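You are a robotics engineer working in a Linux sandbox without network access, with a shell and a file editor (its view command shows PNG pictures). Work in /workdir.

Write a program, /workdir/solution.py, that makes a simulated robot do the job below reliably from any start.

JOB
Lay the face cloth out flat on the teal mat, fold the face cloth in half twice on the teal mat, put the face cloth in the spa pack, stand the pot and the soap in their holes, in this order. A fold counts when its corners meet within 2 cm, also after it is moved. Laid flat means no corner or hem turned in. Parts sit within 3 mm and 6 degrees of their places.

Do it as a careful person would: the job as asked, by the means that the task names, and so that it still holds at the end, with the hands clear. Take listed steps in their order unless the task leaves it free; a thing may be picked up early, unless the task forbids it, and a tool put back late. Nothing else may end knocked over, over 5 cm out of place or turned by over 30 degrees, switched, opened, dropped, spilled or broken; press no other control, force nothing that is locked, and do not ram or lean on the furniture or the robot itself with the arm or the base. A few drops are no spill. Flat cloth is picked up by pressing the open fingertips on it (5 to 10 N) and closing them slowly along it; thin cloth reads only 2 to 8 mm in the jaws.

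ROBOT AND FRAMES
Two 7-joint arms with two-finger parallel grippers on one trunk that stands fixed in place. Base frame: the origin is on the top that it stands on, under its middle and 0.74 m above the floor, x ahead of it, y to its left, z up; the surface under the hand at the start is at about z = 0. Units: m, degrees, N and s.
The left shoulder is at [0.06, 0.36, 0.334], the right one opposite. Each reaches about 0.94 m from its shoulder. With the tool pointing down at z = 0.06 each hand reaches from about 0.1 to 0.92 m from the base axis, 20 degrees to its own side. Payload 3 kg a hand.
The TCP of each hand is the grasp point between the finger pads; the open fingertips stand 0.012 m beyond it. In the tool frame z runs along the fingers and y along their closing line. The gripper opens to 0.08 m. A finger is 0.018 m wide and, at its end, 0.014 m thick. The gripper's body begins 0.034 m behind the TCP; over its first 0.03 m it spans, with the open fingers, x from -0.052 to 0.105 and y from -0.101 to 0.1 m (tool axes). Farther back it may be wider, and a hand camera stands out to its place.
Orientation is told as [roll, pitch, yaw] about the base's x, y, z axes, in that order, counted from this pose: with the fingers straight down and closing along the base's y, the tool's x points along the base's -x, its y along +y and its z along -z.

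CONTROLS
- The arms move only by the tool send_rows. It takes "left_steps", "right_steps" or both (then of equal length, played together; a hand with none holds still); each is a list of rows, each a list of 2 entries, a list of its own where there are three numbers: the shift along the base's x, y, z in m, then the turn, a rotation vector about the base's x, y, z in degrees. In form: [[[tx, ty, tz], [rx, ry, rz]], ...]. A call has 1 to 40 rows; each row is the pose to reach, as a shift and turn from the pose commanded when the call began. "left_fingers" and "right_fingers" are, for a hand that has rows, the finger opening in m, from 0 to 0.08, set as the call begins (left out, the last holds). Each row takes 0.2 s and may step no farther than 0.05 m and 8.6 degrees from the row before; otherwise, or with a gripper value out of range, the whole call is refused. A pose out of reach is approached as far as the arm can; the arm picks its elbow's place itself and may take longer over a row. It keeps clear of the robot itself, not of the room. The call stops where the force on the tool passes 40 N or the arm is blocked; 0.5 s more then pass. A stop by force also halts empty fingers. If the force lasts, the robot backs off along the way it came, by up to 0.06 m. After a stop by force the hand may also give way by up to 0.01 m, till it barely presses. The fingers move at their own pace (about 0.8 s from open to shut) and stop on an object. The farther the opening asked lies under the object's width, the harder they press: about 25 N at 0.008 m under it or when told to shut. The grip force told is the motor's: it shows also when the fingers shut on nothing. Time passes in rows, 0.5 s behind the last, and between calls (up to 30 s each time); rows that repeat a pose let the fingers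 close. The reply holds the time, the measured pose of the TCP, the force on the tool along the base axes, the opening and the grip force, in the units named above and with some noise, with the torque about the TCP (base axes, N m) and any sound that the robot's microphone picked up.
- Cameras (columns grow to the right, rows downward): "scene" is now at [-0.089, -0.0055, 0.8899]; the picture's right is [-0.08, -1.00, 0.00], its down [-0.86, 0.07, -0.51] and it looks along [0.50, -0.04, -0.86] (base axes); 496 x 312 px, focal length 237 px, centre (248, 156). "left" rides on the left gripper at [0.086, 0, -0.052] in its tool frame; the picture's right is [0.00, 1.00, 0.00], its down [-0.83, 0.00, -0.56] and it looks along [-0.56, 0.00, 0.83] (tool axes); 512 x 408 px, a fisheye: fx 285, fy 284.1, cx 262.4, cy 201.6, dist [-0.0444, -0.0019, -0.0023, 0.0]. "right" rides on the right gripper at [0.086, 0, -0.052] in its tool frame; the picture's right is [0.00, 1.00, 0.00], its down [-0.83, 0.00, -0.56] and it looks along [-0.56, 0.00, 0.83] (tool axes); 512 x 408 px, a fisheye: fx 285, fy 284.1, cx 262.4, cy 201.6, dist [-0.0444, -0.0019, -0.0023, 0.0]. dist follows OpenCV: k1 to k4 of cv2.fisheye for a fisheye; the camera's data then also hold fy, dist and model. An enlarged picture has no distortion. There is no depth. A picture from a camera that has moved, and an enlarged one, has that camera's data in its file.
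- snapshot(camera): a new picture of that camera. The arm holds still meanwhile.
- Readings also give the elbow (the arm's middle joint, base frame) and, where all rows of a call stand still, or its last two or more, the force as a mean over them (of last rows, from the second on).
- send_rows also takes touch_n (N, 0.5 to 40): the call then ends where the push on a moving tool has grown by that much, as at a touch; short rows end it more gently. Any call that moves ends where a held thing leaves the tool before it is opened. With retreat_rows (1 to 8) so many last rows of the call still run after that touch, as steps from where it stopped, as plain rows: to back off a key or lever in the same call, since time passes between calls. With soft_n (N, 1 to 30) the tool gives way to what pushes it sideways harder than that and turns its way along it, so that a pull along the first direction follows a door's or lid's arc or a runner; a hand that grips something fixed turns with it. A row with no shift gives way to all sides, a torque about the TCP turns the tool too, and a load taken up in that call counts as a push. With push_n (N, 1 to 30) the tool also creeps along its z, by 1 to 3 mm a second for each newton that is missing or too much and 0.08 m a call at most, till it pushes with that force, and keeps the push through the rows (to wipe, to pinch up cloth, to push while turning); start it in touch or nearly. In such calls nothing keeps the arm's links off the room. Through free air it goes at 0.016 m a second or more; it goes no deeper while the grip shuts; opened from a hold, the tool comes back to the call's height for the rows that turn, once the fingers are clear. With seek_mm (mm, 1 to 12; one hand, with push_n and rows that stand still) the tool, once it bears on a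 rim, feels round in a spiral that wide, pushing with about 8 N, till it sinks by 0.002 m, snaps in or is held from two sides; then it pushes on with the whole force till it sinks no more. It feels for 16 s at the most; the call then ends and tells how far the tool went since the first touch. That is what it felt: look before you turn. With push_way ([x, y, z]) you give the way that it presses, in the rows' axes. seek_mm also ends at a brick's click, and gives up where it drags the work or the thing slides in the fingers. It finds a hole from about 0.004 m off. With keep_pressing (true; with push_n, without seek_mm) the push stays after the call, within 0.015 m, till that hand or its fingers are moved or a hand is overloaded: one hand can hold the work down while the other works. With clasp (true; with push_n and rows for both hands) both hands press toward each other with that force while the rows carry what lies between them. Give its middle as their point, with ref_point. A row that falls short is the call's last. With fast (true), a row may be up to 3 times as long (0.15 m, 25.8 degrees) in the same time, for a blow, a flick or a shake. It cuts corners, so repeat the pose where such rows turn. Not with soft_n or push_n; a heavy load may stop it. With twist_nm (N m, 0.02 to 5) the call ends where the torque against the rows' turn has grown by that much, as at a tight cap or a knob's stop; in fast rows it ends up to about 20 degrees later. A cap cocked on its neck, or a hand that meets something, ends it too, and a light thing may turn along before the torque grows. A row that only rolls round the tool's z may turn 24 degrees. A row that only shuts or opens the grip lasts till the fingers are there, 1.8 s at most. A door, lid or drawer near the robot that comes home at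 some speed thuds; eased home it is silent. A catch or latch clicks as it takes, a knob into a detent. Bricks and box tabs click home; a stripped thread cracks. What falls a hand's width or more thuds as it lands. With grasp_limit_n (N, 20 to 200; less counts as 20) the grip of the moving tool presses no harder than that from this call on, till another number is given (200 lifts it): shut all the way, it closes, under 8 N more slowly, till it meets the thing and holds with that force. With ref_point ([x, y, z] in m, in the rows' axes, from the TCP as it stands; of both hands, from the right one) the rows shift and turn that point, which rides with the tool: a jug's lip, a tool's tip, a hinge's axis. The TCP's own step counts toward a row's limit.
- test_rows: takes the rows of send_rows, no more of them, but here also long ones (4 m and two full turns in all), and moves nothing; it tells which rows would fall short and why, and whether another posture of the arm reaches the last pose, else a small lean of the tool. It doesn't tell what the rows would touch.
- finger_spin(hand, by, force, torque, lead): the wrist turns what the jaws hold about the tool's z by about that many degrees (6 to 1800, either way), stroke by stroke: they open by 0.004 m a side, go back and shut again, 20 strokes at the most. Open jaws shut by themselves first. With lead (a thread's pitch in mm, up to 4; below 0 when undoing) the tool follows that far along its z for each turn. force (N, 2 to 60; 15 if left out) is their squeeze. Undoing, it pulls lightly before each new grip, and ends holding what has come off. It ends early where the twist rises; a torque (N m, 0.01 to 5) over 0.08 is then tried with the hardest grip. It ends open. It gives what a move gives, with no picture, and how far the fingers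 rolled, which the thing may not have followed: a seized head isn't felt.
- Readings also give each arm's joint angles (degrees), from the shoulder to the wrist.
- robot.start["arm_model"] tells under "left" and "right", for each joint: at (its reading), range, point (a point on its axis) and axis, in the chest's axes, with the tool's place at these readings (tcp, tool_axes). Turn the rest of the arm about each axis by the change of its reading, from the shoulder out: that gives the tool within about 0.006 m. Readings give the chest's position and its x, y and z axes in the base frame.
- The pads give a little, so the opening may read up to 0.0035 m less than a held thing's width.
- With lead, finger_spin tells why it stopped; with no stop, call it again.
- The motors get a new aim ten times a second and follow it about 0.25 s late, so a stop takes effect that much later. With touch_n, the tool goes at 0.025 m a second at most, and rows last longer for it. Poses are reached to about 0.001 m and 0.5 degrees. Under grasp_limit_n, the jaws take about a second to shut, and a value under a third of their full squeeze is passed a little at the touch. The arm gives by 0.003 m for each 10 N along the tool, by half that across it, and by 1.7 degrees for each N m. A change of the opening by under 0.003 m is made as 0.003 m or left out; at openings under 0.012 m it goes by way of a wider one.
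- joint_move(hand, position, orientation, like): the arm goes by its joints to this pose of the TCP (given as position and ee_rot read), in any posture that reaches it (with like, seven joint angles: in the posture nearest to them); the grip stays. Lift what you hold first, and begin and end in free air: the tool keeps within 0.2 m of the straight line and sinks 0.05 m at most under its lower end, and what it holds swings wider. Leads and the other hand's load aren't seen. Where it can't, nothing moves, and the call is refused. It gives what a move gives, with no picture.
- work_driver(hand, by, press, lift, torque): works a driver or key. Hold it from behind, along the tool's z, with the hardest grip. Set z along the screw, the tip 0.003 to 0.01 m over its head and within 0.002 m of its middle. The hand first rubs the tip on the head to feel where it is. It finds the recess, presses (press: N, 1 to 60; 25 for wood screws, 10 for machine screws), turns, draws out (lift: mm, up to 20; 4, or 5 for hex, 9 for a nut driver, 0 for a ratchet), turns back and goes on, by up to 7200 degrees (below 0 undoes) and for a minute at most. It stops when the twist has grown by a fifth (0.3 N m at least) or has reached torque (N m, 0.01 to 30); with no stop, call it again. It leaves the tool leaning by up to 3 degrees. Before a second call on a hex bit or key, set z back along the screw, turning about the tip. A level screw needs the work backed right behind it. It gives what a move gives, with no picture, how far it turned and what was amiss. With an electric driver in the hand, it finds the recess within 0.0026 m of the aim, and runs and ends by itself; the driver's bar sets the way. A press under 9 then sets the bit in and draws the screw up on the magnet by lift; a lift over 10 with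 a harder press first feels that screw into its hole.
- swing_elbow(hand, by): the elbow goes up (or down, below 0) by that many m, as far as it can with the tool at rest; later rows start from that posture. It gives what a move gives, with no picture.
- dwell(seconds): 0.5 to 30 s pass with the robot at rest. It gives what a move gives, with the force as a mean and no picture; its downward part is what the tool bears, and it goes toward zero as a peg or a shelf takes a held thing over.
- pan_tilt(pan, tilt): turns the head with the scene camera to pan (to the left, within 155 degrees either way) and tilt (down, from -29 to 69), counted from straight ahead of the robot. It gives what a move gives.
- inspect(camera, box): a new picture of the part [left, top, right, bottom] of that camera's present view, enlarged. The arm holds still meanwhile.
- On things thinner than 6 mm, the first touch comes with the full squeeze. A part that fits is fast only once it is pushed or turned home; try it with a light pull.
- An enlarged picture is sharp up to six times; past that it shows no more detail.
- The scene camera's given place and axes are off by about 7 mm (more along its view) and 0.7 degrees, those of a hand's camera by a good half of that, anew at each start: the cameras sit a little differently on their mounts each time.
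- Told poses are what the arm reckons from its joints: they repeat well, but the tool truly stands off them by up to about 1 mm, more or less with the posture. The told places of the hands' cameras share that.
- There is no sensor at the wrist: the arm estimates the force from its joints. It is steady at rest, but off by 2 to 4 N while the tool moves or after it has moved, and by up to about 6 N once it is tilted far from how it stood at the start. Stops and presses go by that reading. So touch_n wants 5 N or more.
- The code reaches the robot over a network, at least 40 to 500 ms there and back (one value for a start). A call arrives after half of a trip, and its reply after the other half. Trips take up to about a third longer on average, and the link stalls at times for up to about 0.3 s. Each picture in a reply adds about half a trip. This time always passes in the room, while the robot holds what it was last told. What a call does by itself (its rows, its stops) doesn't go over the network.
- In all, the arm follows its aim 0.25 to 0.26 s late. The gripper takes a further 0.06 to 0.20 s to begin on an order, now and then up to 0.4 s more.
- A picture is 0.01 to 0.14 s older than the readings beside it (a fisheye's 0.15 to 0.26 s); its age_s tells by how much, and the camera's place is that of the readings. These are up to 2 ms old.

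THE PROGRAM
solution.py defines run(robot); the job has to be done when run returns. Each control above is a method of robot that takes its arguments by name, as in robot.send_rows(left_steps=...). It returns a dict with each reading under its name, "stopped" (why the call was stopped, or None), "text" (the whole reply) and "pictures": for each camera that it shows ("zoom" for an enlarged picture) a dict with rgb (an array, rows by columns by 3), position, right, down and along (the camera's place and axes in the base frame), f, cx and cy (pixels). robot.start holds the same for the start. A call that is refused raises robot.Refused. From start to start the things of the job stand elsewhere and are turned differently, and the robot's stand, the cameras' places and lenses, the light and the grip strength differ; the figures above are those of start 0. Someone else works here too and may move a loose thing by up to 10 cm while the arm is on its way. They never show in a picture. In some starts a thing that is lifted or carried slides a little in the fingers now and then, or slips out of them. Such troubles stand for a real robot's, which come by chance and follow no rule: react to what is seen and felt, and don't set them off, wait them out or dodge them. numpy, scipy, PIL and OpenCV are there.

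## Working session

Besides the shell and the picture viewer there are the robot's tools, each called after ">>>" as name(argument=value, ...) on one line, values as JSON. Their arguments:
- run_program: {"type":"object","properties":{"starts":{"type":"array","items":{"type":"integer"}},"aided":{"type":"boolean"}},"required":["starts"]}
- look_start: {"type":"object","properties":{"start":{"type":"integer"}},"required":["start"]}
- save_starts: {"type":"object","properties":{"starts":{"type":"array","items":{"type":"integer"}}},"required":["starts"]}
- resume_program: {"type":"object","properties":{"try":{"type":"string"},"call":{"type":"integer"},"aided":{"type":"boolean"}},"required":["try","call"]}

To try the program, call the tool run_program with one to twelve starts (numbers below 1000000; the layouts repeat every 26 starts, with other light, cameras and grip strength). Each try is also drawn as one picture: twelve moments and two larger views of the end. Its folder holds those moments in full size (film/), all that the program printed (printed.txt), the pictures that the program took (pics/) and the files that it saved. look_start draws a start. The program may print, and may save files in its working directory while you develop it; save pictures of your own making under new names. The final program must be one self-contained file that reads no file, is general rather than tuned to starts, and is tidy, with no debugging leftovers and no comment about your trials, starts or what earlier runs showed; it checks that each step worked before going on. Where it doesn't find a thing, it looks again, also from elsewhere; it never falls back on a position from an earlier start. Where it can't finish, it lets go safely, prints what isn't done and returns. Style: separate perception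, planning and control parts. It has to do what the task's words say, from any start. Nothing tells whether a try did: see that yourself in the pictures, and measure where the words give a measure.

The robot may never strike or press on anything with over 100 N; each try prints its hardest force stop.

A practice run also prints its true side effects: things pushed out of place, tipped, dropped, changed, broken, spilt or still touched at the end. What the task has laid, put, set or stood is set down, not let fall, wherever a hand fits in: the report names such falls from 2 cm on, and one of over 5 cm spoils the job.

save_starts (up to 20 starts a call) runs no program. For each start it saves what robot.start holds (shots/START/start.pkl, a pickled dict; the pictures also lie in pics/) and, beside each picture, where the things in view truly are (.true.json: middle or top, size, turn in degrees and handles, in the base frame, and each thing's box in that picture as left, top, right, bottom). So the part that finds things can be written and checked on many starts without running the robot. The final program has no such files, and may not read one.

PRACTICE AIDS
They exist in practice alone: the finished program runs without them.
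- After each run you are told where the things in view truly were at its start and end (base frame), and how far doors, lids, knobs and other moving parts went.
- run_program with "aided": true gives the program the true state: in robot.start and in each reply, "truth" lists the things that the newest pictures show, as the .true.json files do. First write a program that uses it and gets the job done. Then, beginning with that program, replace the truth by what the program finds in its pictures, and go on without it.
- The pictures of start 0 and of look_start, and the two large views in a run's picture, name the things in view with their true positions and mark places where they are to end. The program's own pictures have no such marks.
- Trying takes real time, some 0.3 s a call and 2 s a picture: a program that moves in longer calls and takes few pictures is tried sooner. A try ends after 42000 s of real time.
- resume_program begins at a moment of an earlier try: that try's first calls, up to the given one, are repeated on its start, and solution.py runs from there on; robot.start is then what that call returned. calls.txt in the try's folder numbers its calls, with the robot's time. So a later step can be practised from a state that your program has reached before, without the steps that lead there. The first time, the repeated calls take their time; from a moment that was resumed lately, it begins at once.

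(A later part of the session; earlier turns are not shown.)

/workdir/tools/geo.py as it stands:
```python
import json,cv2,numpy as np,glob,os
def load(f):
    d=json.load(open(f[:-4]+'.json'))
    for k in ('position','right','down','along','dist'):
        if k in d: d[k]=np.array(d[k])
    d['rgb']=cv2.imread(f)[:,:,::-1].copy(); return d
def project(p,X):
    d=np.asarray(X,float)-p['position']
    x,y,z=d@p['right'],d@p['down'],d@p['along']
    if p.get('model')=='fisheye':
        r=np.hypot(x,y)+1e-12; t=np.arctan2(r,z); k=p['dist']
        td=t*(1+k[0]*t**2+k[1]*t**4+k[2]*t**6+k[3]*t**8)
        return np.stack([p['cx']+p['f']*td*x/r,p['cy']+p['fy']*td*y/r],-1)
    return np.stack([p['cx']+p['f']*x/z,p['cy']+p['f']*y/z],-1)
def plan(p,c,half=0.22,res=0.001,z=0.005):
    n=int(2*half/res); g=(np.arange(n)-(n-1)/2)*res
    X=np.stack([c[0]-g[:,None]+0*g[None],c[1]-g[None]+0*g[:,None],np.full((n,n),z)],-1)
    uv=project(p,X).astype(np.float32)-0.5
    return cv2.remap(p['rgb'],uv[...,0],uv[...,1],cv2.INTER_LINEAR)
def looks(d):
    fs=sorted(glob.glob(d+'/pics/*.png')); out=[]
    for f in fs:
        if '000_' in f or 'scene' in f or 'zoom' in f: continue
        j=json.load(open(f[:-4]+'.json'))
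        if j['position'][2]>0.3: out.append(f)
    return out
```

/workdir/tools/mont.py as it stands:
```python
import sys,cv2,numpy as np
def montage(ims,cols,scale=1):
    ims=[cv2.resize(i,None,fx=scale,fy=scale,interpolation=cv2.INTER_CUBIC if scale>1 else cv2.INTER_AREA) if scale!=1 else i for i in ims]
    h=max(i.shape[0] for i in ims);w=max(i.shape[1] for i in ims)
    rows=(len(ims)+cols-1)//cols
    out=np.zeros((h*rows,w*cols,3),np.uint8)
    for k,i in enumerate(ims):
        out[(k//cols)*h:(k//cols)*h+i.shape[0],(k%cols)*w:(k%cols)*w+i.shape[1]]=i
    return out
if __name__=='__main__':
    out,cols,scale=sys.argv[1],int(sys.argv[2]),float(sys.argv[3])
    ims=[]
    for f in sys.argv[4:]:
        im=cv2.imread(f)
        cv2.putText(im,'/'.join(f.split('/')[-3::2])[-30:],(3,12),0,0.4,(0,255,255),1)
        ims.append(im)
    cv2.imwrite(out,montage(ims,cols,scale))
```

View /tmp/a.png

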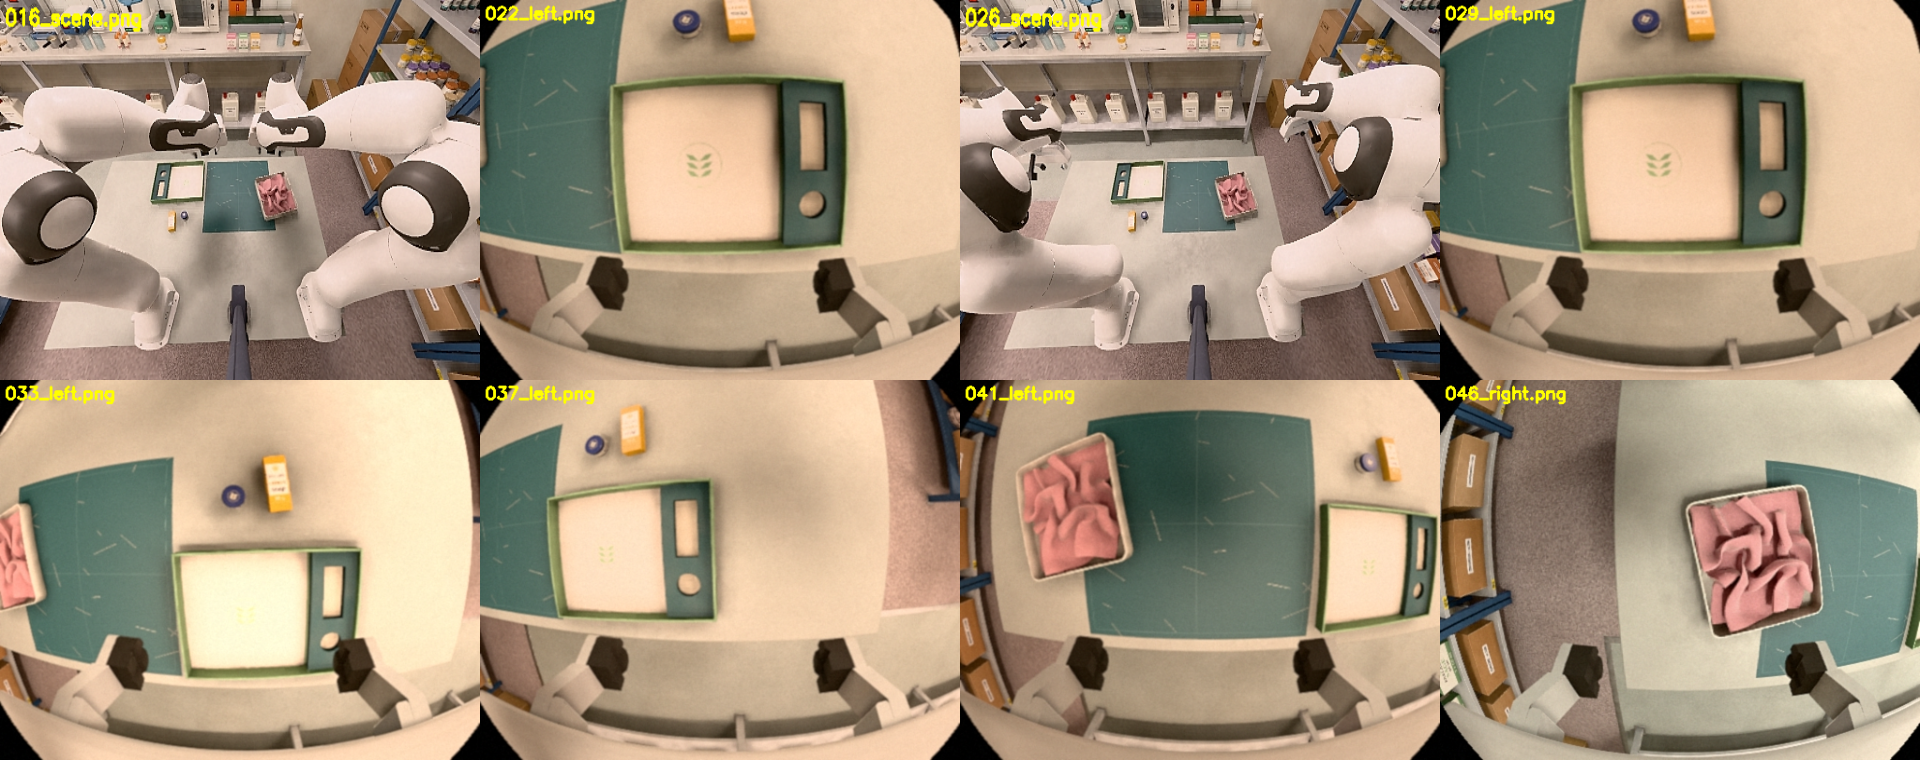

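View /workdir/runs/055_start1014/film.png

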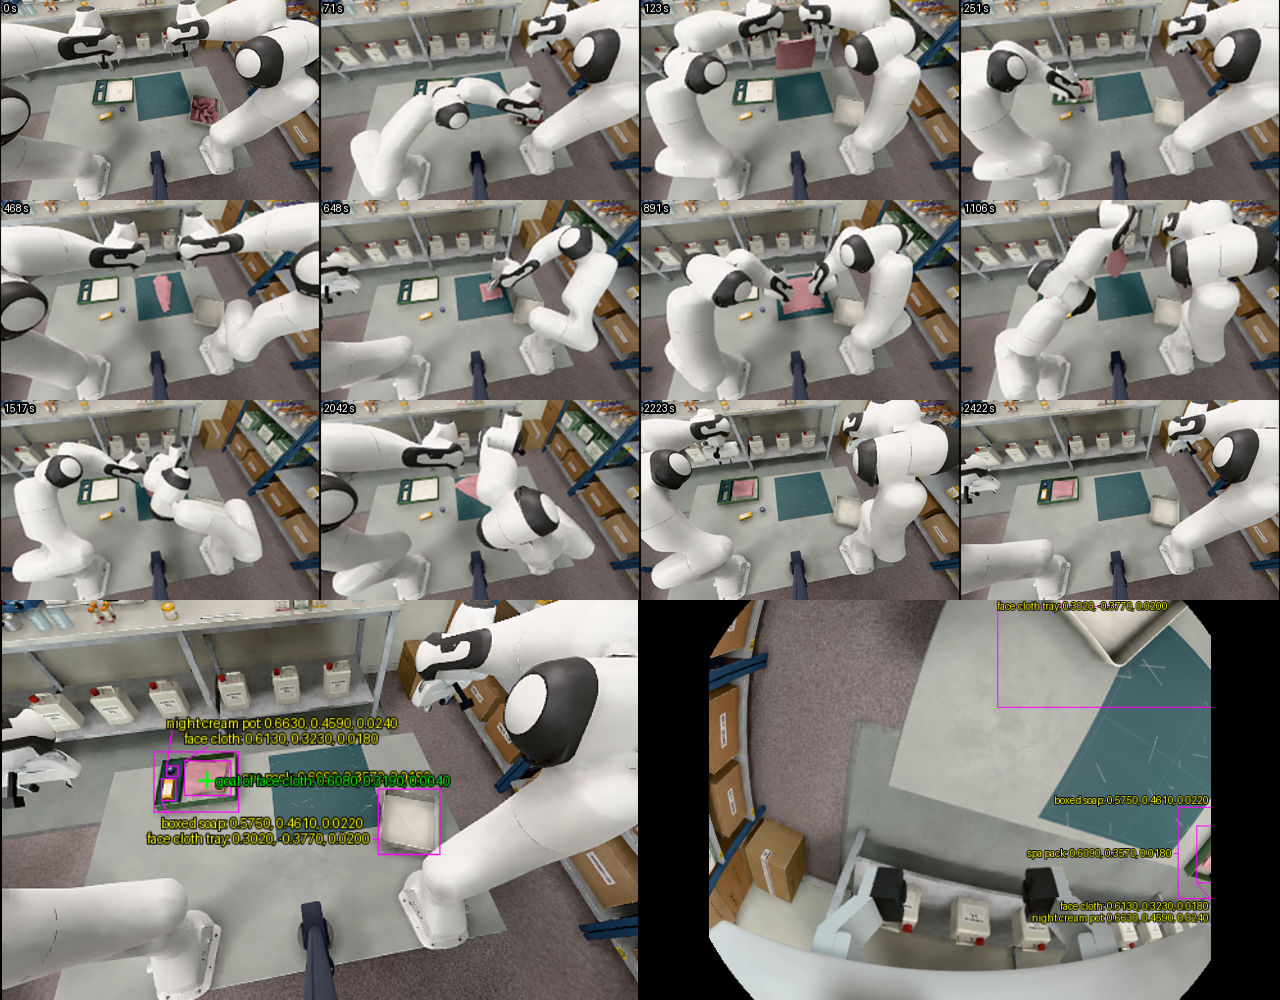

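```bash
cd /workdir; wc -l solution.py src/parts/*; md5sum solution.py; cat src/parts/b_see.py
```

```text
  2058 solution.py
   160 src/parts/a_head.py
   393 src/parts/b_see.py
   224 src/parts/c_cloth.py
   399 src/parts/d_plan.py
   358 src/parts/e_arms.py
   524 src/parts/f_job.py
   140 src/parts/z_dev.py
  4256 total
309031ad93d299e90b59591ff819cabc  solution.py

# ======================================================================================
# Perception
# ======================================================================================

@dataclass
class Camera:
    """What has been learnt about a camera: its colour cast and its shift and turn on its mount."""
    cast: np.ndarray = None
    mount: np.ndarray = field(default_factory=lambda: np.zeros(6))


class Grid:
    """A level raster over the table; columns run along x and rows along y."""

    def __init__(self, xs, ys, cell):
        self.cell = cell
        self.xy = np.stack(np.meshgrid(np.arange(*xs, cell), np.arange(*ys, cell)), -1)

    @classmethod
    def around(cls, centre, half, cell):
        return cls(centre[0] + np.array([-half, half]), centre[1] + np.array([-half, half]), cell)

    def world(self, pixels):
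        return self.xy[0, 0] + np.asarray(pixels, float) * self.cell

    def blobs(self, mask, least_area):
        """The outlines (counter-clockwise) and areas of the mask's patches, the largest first."""
        contours = cv2.findContours(mask.astype(np.uint8), cv2.RETR_EXTERNAL, cv2.CHAIN_APPROX_NONE)[0]
        found = [(self.world(c[::-1, 0]), cv2.contourArea(c) * self.cell ** 2) for c in contours]
        return sorted((blob for blob in found if blob[1] >= least_area), key=lambda blob: -blob[1])


TABLE = Grid(*WORKSPACE, 0.002)


class View:
    """One picture, with the means to look up what it shows at points of the base frame."""

    def __init__(self, picture, camera, wrist=None):
        self.picture, self.camera, self.wrist = picture, camera, wrist
        self.rgb = np.asarray(picture['rgb'], np.float32)
        if camera.cast is None:
            camera.cast = self.colour_cast()

    def pose(self, mount=None):
        """The camera's place and its axes (as rows), put right for how it sits on its mount."""
        mount = self.camera.mount if mount is None else mount
        place = np.array(self.picture['position'], float)
        axes = np.array([self.picture[name] for name in ('right', 'down', 'along')], float)
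        if self.wrist is None:
            return place, axes
        return place + self.wrist.apply(mount[:3]), Rotation.from_rotvec(self.wrist.apply(mount[3:])).apply(axes)

    @property
    def place(self):
        return self.pose()[0]

    def project(self, points):
        place, axes = self.pose()
        x, y, z = np.moveaxis((points - place) @ axes.T, -1, 0)
        lens = self.picture
        if lens.get('model') == 'fisheye':
            radius = np.hypot(x, y) + 1e-12
            angle = np.arctan2(radius, z)
            scale = angle * (1 + sum(k * angle ** (2 * i + 2) for i, k in enumerate(lens['dist']))) / radius
        else:
            scale = 1 / np.maximum(z, 1e-6)
        return np.stack([lens['cx'] + lens['f'] * x * scale, lens['cy'] + lens.get('fy', lens['f']) * y * scale], -1)

    def sees(self, points):
        """Which points lie in the picture and clear of the hand's own fingers."""
        pixels = self.project(points)
        seen = ((pixels > 2) & (pixels < np.array(self.rgb.shape[1::-1]) - 2)).all(-1)
        if self.wrist is not None:
            rays = (points - self.place) @ self.wrist.as_matrix()
            seen &= rays[..., 0] < -1.15 * rays[..., 2]
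            if self.picture.get('model') == 'fisheye':
                seen &= np.linalg.norm(pixels - (self.picture['cx'], self.picture['cy']), axis=-1) < 270
        return seen

    def sample(self, image, points):
        pixels = self.project(points) - 0.5
        return map_coordinates(image, [pixels[..., 1], pixels[..., 0]], order=1, mode='nearest')

    @cached_property
    def logs(self):
        return np.log(cv2.GaussianBlur(self.rgb, (0, 0), 0.7) + 8)

    def colour_cast(self):
        """The tint of the grey table top."""
        points = raised(TABLE.xy[::4, ::4].reshape(-1, 2), 0)
        points = points[self.sees(points)]
        logs = np.stack([self.sample(self.logs[..., i], points) for i in range(3)], -1)
        tints = (logs[:, [0, 2]] - logs[:, [1]])[(logs[:, 1] > np.log(70)) & (logs.max(1) < np.log(255))]
        cast = np.zeros(2)
        for radius in (0.2, 0.12, 0.06):
            near = tints[np.linalg.norm(tints - cast, axis=1) < radius]
            cast = np.median(near, 0) if len(near) else cast
        return cast

    @cached_property
    def light(self):
        return self.logs.mean(-1)

    @cached_property
    def red(self):
        return self.logs[..., 0] - self.logs[..., 1] - self.camera.cast[0]

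    @cached_property
    def blue(self):
        return self.logs[..., 2] - self.logs[..., 1] - self.camera.cast[1]

    def is_clipped(self, channel, points, level=246):
        """Where too much light has cut that channel off, which makes things look pale."""
        return self.sample(self.logs[..., channel], points) > np.log(level + 8)

    def shows(self, colour, points):
        """Which points show the given colour."""
        red, blue = self.sample(self.red, points), self.sample(self.blue, points)
        tests = {
            'pink': lambda: ((red > 0.14) & (blue > -0.12)
                             | (red > 0) & (blue > 0.04) & self.is_clipped(0, points) & ~self.is_clipped(1, points, 251)),
            'teal': lambda: (red < -0.16) & (blue > -0.08),
            'green': lambda: (red < -0.04) & (blue < -0.13),
            'yellow': lambda: (red > 0.05) & (blue < -0.4),
            'blue': lambda: (blue > 0.15) & (blue + red > 0.05),
            'grey': lambda: np.hypot(red, blue) < 0.1,
        }
        return tests[colour]()

    def mask(self, colour, grid, z):
        points = raised(grid.xy, z)
        return self.shows(colour, points) & self.sees(points)

    def edges(self, raster, blur):
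        """How steeply the brightness changes over a raster of points."""
        return gaussian_gradient_magnitude(self.sample(self.logs[..., 1], raster), blur) * self.sees(raster)

    def steps(self, image, points, normals, reach):
        """How far along each level normal the image falls off most steeply, and by how much."""
        offsets = np.linspace(-reach, reach, 41)
        profiles = self.sample(image, points[:, None] + offsets[None, :, None] * raised(normals, 0)[:, None])
        pixel = np.median(np.linalg.norm(points - self.place, axis=1)) / self.picture['f']
        spread = max(0.8 * pixel / (offsets[1] - offsets[0]), 1.0)
        fall = -gaussian_filter1d(profiles, spread, axis=1, order=1, mode='nearest')
        rows, best = np.arange(len(points)), fall[:, 1:-1].argmax(1) + 1
        before, peak, after = fall[rows, best - 1], fall[rows, best], fall[rows, best + 1]
        fraction = np.clip(0.5 * (before - after) / np.minimum(before - 2 * peak + after, -1e-9), -1, 1)
        strength = np.where((peak >= before) & (peak >= after), peak * spread * 2.5, 0)
        return offsets[best] + fraction * (offsets[1] - offsets[0]), strength


def tidy(mask, opening=3, closing=3):
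    mask = cv2.morphologyEx(mask.astype(np.uint8), cv2.MORPH_OPEN, np.ones((opening, opening), np.uint8))
    return cv2.morphologyEx(mask, cv2.MORPH_CLOSE, np.ones((closing, closing), np.uint8))


# ---- the mat, and the hand cameras by it ----

def find_mat(view):
    for outline, area in TABLE.blobs(tidy(view.mask('teal', TABLE, 0), 5), 0.5 * MAT ** 2):
        frame, size = enclosing_box(outline)
        if np.abs(size - MAT).max() < 0.04:
            return Frame(frame.centre, nearest_turn(frame.yaw, 0, 90))
    return None


def mat_edge_rays(view, mat, reach):
    """Rays to the mat's edge in the camera's axes, and the edge's normals in the mat's axes."""
    local, normals = box_outline((MAT, MAT), margin=0.012, step=0.006)
    points, outward = raised(mat.world(local), 0), normals @ mat.axes
    offsets, strength = view.steps(-view.logs[..., 0], points, outward, reach)
    points = points + raised(outward * offsets[:, None], 0)
    aside = raised(outward * 0.005, 0)
    good = (strength > 0.15) & view.sees(points + aside) & view.shows('teal', points - aside)
    good &= view.shows('grey', points + aside)
    place, axes = view.pose()
    return (points[good] - place) @ axes.T, normals[good]


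def calibrate(views, mat):
    """Fit the mat's place and the cameras' seats to the mat's edges; the cameras are updated."""
    cameras = list({id(view.camera): view.camera for view in views}.values())
    slots = [3 + 6 * [id(camera) for camera in cameras].index(id(view.camera)) for view in views]
    doubt = np.tile([0.004] * 3 + [0.007] * 3, len(cameras))
    state = np.concatenate([mat.centre, [np.radians(mat.yaw)], *[camera.mount for camera in cameras]])
    for reach in (0.02, 0.006, 0.003):
        edges = [mat_edge_rays(view, mat, reach) for view in views]

        def misfit(state):
            frame, misses = Frame(state[:2], np.degrees(state[2])), []
            for view, slot, (rays, normals) in zip(views, slots, edges):
                place, axes = view.pose(state[slot:slot + 6])
                rays = rays @ axes
                hits = place[:2] - rays[:, :2] * place[2] / rays[:, 2:]
                misses.append(((frame.local(hits) * normals).sum(1) - MAT / 2) / 0.0006)
            return np.concatenate(misses + [state[3:] / doubt])

        state = least_squares(misfit, state, loss='soft_l1' if reach > 0.01 else 'cauchy', x_scale=0.005).x
        mat = Frame(state[:2], np.degrees(state[2]))
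        for view, slot in zip(views, slots):
            view.camera.mount = state[slot:slot + 6]
    misses = misfit(state)[:-len(doubt)]
    return mat if np.sum(np.abs(misses) < 2) > 40 * len(views) else None


# ---- rigid things ----

@dataclass
class Edge:
    """The outline of a block or a hole between two heights; its image is high inside and low outside."""
    outline: tuple
    low: float
    high: float
    image: callable
    hollow: bool = False

    def trace(self, view, frame, reach):
        """The outline's points that the view shows: where they belong, their normals, and the rays' ends."""
        local, normals = self.outline
        points, outward = frame.world(local), normals @ frame.axes
        wall_shows = (((view.place[:2] - points) * outward).sum(1) > 0) != self.hollow
        points = raised(points, frame.z + np.where(wall_shows, self.low, self.high))
        offsets, strength = view.steps(self.image(view), points, outward, reach)
        found = strength > max(0.08, 0.3 * np.percentile(strength, 75))
        ends = points[found] + raised(outward * offsets[:, None], 0)[found]
        towards = view.place - ends
        return local[found], normals[found], ends[:, :2], towards[:, :2] / towards[:, 2:]


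def fit_frame(views, frame, edge, reaches, turn=True, lift=False):
    """Move the frame till the edge matches the pictures; gives it and the share of the edge that fits."""
    for reach in reaches:
        local, normals, ends, slopes = map(np.concatenate, zip(*[edge.trace(view, frame, reach) for view in views]))
        if len(local) < 12:
            return frame, 0.0

        def moved(change):
            return Frame(frame.centre + change[:2], frame.yaw + turn * change[2] * 1000, frame.z + lift * change[3])

        def misfit(change):
            seen = moved(change).local(ends + slopes * lift * change[3])
            return np.append(((seen - local) * normals).sum(1) - change[4], change[2:] * (0.01, 0.05, 1 + 3 * lift))

        fit = least_squares(misfit, np.zeros(5), loss='cauchy', f_scale=reach / 5, x_scale=0.001)
        frame = moved(fit.x)
    return frame, float(np.sum(np.abs(fit.fun[:-3]) < 0.0012) / (len(views) * len(edge.outline[0])))


def match_rim(grid, image, size, yaws):
    """The frame in which a rectangle's outline covers the highest mean of the image, and that mean."""
    half = int(length(size) / 2 / grid.cell) + 2
    image = np.pad(image.astype(np.float32), half)
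    outline = box_outline(size, margin=0.012, step=grid.cell)[0]
    best = (None, -np.inf)
    for yaw in yaws:
        stencil = np.zeros((2 * half + 1,) * 2, np.float32)
        columns, rows = np.rint(Frame(np.zeros(2), yaw).world(outline) / grid.cell + half).astype(int).T
        stencil[rows, columns] = 1
        _, score, _, spot = cv2.minMaxLoc(cv2.matchTemplate(image, stencil / stencil.sum(), cv2.TM_CCORR))
        if score > best[1]:
            best = (Frame(grid.world(spot), float(yaw)), score)
    return best


def find_tray(view, near):
    """The tray by its bright rim, headed to the left."""
    grid = Grid.around(near, 0.24, 0.002)
    points = raised(grid.xy, TRAY_RIM - 0.001)
    light = cv2.GaussianBlur(view.sample(view.light, points), (0, 0), 0.8)
    ridge = np.minimum(cv2.morphologyEx(light, cv2.MORPH_TOPHAT, np.ones((7, 7), np.uint8)), 0.2) * view.sees(points)
    frame, score = match_rim(grid, ridge, np.array(TRAY) - 0.004, np.arange(0, 180, 1.5))
    return frame if score > 0.07 else None


def find_pack(view):
    """The pack by its green walls, headed towards its end with the holes."""
    green = view.mask('green', TABLE, PACK_RIM - 0.004).astype(np.float32)
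    frame, score = match_rim(TABLE, cv2.GaussianBlur(green, (0, 0), 1.5), np.array(PACK) - 0.005, range(0, 180, 3))
    if score < 0.3:
        return None
    end = np.array([(x, y) for x in (0.075, 0.128) for y in np.linspace(-0.08, 0.08, 17)])
    teal = [view.shows('teal', raised(frame.world(end * sign), INSERT_TOP)).mean() for sign in (1, -1)]
    return Frame(frame.centre, frame.yaw + 180 * (teal[1] > teal[0])) if max(teal) > 0.25 else None


def hole_edge(part):
    return Edge(part.hole_outline(), HOLE_FLOOR, INSERT_TOP, lambda view: view.light, hollow=True)


def fit_pack(view, pack):
    """The pack's frame from a picture taken above it."""
    rim = Edge(box_outline(PACK, margin=0.01), 0, PACK_RIM, lambda view: -view.blue)
    fitted, share = fit_frame([view], pack, rim, (0.012, 0.005, 0.003))
    return fitted if share > 0.2 else pack


def fit_hole(view, pack, part):
    """The pack's frame, put right so that the part's hole lies where a close picture shows it."""
    pack, share = fit_frame([view], pack, hole_edge(part), (0.007, 0.003, 0.002), turn=not part.is_round)
    return pack if share > 0.6 else None


def spot_part(view, part, z):
    """The part's rough frame, from the patches of its colour taken to lie at that height."""
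    mask = view.mask(part.colour, TABLE, z)
    spread = cv2.dilate(mask.astype(np.uint8), np.ones((int(0.7 * max(part.size) / TABLE.cell),) * 2, np.uint8))
    count, labels = cv2.connectedComponents(spread)
    patches = sorted((TABLE.xy[mask & (labels == label)] for label in range(1, count)), key=len, reverse=True)
    for patch in patches:
        frame, size = enclosing_box(patch)
        if len(patch) * TABLE.cell ** 2 > 0.15 * np.prod(part.size) and size[0] < max(part.size) + 0.05:
            return Frame(frame.centre, frame.yaw - 90, z - part.height)
    return None


def fit_part(views, part, frame, lift=False):
    """The frame of the upright part, and the share of its outline that fits."""
    if part.is_round:
        edge = Edge(part.outline(), part.height - LID, part.height, lambda view: view.blue - 0.5 * view.light)
    else:
        edge = Edge(part.outline(), 0, part.height, lambda view: -view.blue)
    return fit_frame(views, frame, edge, (0.009, 0.005, 0.003, 0.002), not part.is_round, lift)


@dataclass
class Lie:
    """How a part lies, upright or not: its middle and its axes (as rows)."""
    part: Part
    middle: np.ndarray
    axes: np.ndarray

    @classmethod
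    def upright(cls, part, frame):
        return cls(part, raised(frame.centre, frame.z + part.height / 2), np.vstack([raised(frame.axes, 0), (0, 0, 1)]))

    @property
    def centre(self):
        return self.middle[:2]

    @property
    def tilt(self):
        return float(np.degrees(np.arccos(self.axes[2, 2])))

    @cached_property
    def surface(self):
        return self.middle + self.part.surface()[0] @ self.axes

    @property
    def top(self):
        heights = self.surface[:, 2]
        return self.surface[heights > heights.max() - 0.003].mean(0)


def colour_shares(part, points):
    """How much of the part's own colour is expected at points of its surface; the rest is white."""
    x, y, z = points.T
    on_top = z > part.height / 2 - 0.001
    if part.is_round:
        return np.select([on_top & (np.hypot(x, y) < 0.007), z > part.height / 2 - LID, z > 0.001 - part.height / 2],
                         [0.4, 0.9, 0.2], 0.02)
    return np.select([on_top & (np.abs(y) < 0.018), on_top & (np.abs(y) < 0.033)], [0.1, 0.5], 0.9)


def fit_lie(views, part, near):
    """The lie that best accounts for where the part's colour, white and other colours are seen."""
    points, normals = part.surface()
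    shares, grid = colour_shares(part, points), Grid.around(near, 0.16, 0.001)
    odds = np.log([shares / 0.02, (0.94 - shares) / 0.55, np.full(len(points), 0.15)])
    ground = raised(grid.xy, 0)
    kinds = [np.select([view.shows(part.colour, ground), *(view.shows(other, ground) for other in ('teal', 'green', 'pink'))],
                       [0, 2, 2, 2], 1) for view in views]

    def axes_of(angles):
        return Rotation.from_euler('ZXY', angles, degrees=True).inv().as_matrix()

    def misfit(states):
        axes, total = axes_of(states[3:].T), 0
        for view, kind in zip(views, kinds):
            rays = points @ axes + states[:3].T[:, None] - view.place
            areas = np.maximum(-(rays * (normals @ axes)).sum(-1), 0) / np.linalg.norm(rays, axis=-1) ** 3
            cells = (view.place[:2] - rays[..., :2] * view.place[2] / rays[..., 2:] - grid.xy[0, 0]) / grid.cell
            columns, rows = np.moveaxis(np.clip(np.rint(cells).astype(int), 0, len(kind) - 2), -1, 0)
            total -= (areas * odds[kind[rows, columns], np.arange(len(points))]).sum(-1)
        return total

    bounds = [*zip(near - 0.035, near + 0.035), (0.012, 0.06), (-90, 90), (-90, 90), (-180, 180)]
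    fits = [differential_evolution(misfit, bounds, popsize=12, maxiter=80, tol=0.002, seed=seed, polish=False,
                                   vectorized=True, updating='deferred') for seed in range(4)]
    state = min(fits, key=lambda fit: fit.fun).x
    return Lie(part, state[:3], axes_of(state[3:]))
```

```bash
cd /workdir; cat tools/off.py; cat tools/ends.py; ls runs | tail -30; ls runs/055_start1003/pics | head -30
```

```text
"""Offline helpers: load the program's parts and saved pictures."""
import sys,glob,json,os,types,numpy as np,cv2
sys.path.insert(0,'/workdir/tools')
from geo import load
from mont import montage
from scipy.spatial.transform import Rotation as Rot
M=types.ModuleType('M'); sys.modules['M']=M
exec(compile(''.join(open(f).read() for f in sorted(glob.glob('/workdir/src/parts/[a-y]_*.py'))),'main','exec'),M.__dict__)
CAM=np.array([[0,1,0],[-0.829,0,-0.559],[-0.559,0,0.829]]); DOWN=np.diag([-1.,1,-1])
def view(f,cams):
    p=load(f); kind=f[:-4].split('_')[-1]
    if kind in('scene','zoom'): return M.View(p,cams['scene'])
    T=np.array([p['right'],p['down'],p['along']]).T@CAM
    return M.View(p,cams[kind],Rot.from_matrix(T@DOWN))
def cams(): return {k:M.Camera() for k in('scene','left','right')}
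def truth(s,n,k='centre'):
    return next((t for t in json.load(open(f'/workdir/shots/{s%26}/pics/000_scene.true.json'))['things'] if t['name']==n and k in t),None)
def plan(v,c,half,res,z):
    n=int(2*half/res); g=(np.arange(n)-(n-1)/2)*res
    X=np.stack([c[0]-g[:,None]+0*g[None],c[1]-g[None]+0*g[:,None],np.full((n,n),z)],-1)
    uv=v.project(X).astype(np.float32)-0.5
    im=cv2.remap(np.asarray(v.picture['rgb'],np.uint8),uv[...,0],uv[...,1],cv2.INTER_CUBIC)[:,:,::-1].copy()
    return im,(lambda p:(int(round((c[1]-p[1])/res+(n-1)/2)),int(round((c[0]-p[0])/res+(n-1)/2))))
import pickle
class Run:
    """A try made with the development wrapper."""
    def __init__(s,d):
        s.d=d if d.startswith('/') else '/workdir/runs/'+d; s.start=int(s.d.split('start')[-1]); R=pickle.load(open(s.d+'/rec.pkl','rb')); s.rec=R['rec']; s.notes=R.get('notes')
        s.cams={k:M.Camera(c,m) for k,(c,m) in R['cams'].items()}; s.log=open(s.d+'/log.txt').read().split('\n')
        fs=sorted((f for f in glob.glob(s.d+'/pics/*.png') if not os.path.basename(f).startswith('000_')),key=lambda f:int(os.path.basename(f).split('_')[0]))
        if 'VAR 0' in s.log[0]: fs=fs[-len(s.rec):]
        for r,f in zip(s.rec,fs):
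            assert f[:-4].split('_')[-1]==('zoom' if r['control']=='inspect' else r['camera']),(f,r['n'],r['camera'])
            r['file']=f
    def file(s,r): return r['file']
    def view(s,r): return M.View(load(s.file(r)),s.cams[r['camera']],None if r['pose'] is None else M.orientation(r['pose']))
    def at(s,n): return next(r for r in s.rec if r['n']==n)
    def lines(s,pat):
        import re; return [(int(l[:4]),l) for l in s.log if re.search(pat,l) and l[:4].strip().isdigit()]
def tru(r,name,key='centre'): return next((t for t in r['truth'] if t['name']==name and key in t),None)
def runs(*ns): return [Run(d) for n in ns for d in sorted(glob.glob('/workdir/runs/%03d_start*'%n),key=lambda d:int(d.split('start')[-1])) if os.path.exists(d+'/rec.pkl')]
import sys,re,json,numpy as np
txt=open(sys.argv[1]).read()
for blk in re.split(r'\n(?=start \d+:)',txt):
    s=re.match(r'start (\d+)',blk.strip())[1]
    end=blk[blk.index('at the end'):]
    c=np.array(json.loads(re.search(r'own corners (\[\[.*?\]\])',end)[1]))
    g=lambda n:(np.array(json.loads((m:=re.search(n+r' middle (\[.*?\]), turned ([-\d.]+)',end))[1])),float(m[2]))
    (pk,py),(pot,_),(so,sy)=g('spa pack'),g('night cream pot'),g('boxed soap')
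    A=np.array([[np.cos(np.radians(py)),np.sin(np.radians(py))],[-np.sin(np.radians(py)),np.cos(np.radians(py))]])
    loc=lambda p,h:np.round((A@(p[:2]-pk[:2])-h)*1000,1)
    print(s,'gap xy %.1f  3d %.1f'%(max(np.hypot(*(a-b)[:2]) for a in c for b in c)*1000,max(np.linalg.norm(a-b) for a in c for b in c)*1000),'pot',loc(pot,(0.1033,-0.0516)),pot[2],'soap',loc(so,(0.1033,0.036)),so[2],'turn',(sy-py+90)%180-90)
051_start237
051_start238
051_start240
051_start241
052_start13
052_start14
052_start15
052_start16
052_start17
052_start18
052_start19
052_start20
052_start21
052_start22
052_start23
052_start24
053_start23
054_start23
055_start1001
055_start1003
055_start1005
055_start1007
055_start1009
055_start1011
055_start1013
055_start1014
055_start1016
055_start1018
055_start1020
055_start1023
000_left.json
000_left.png
000_right.json
000_right.png
000_scene.json
000_scene.png
001_scene.json
001_scene.png
004_left.json
004_left.png
005_right.json
005_right.png
009_left.json
009_left.png
010_right.json
010_right.png
014_left.json
014_left.png
015_right.json
015_right.png
016_scene.json
016_scene.png
022_left.json
022_left.png
026_scene.json
026_scene.png
029_left.json
029_left.png
033_left.json
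033_left.png
```

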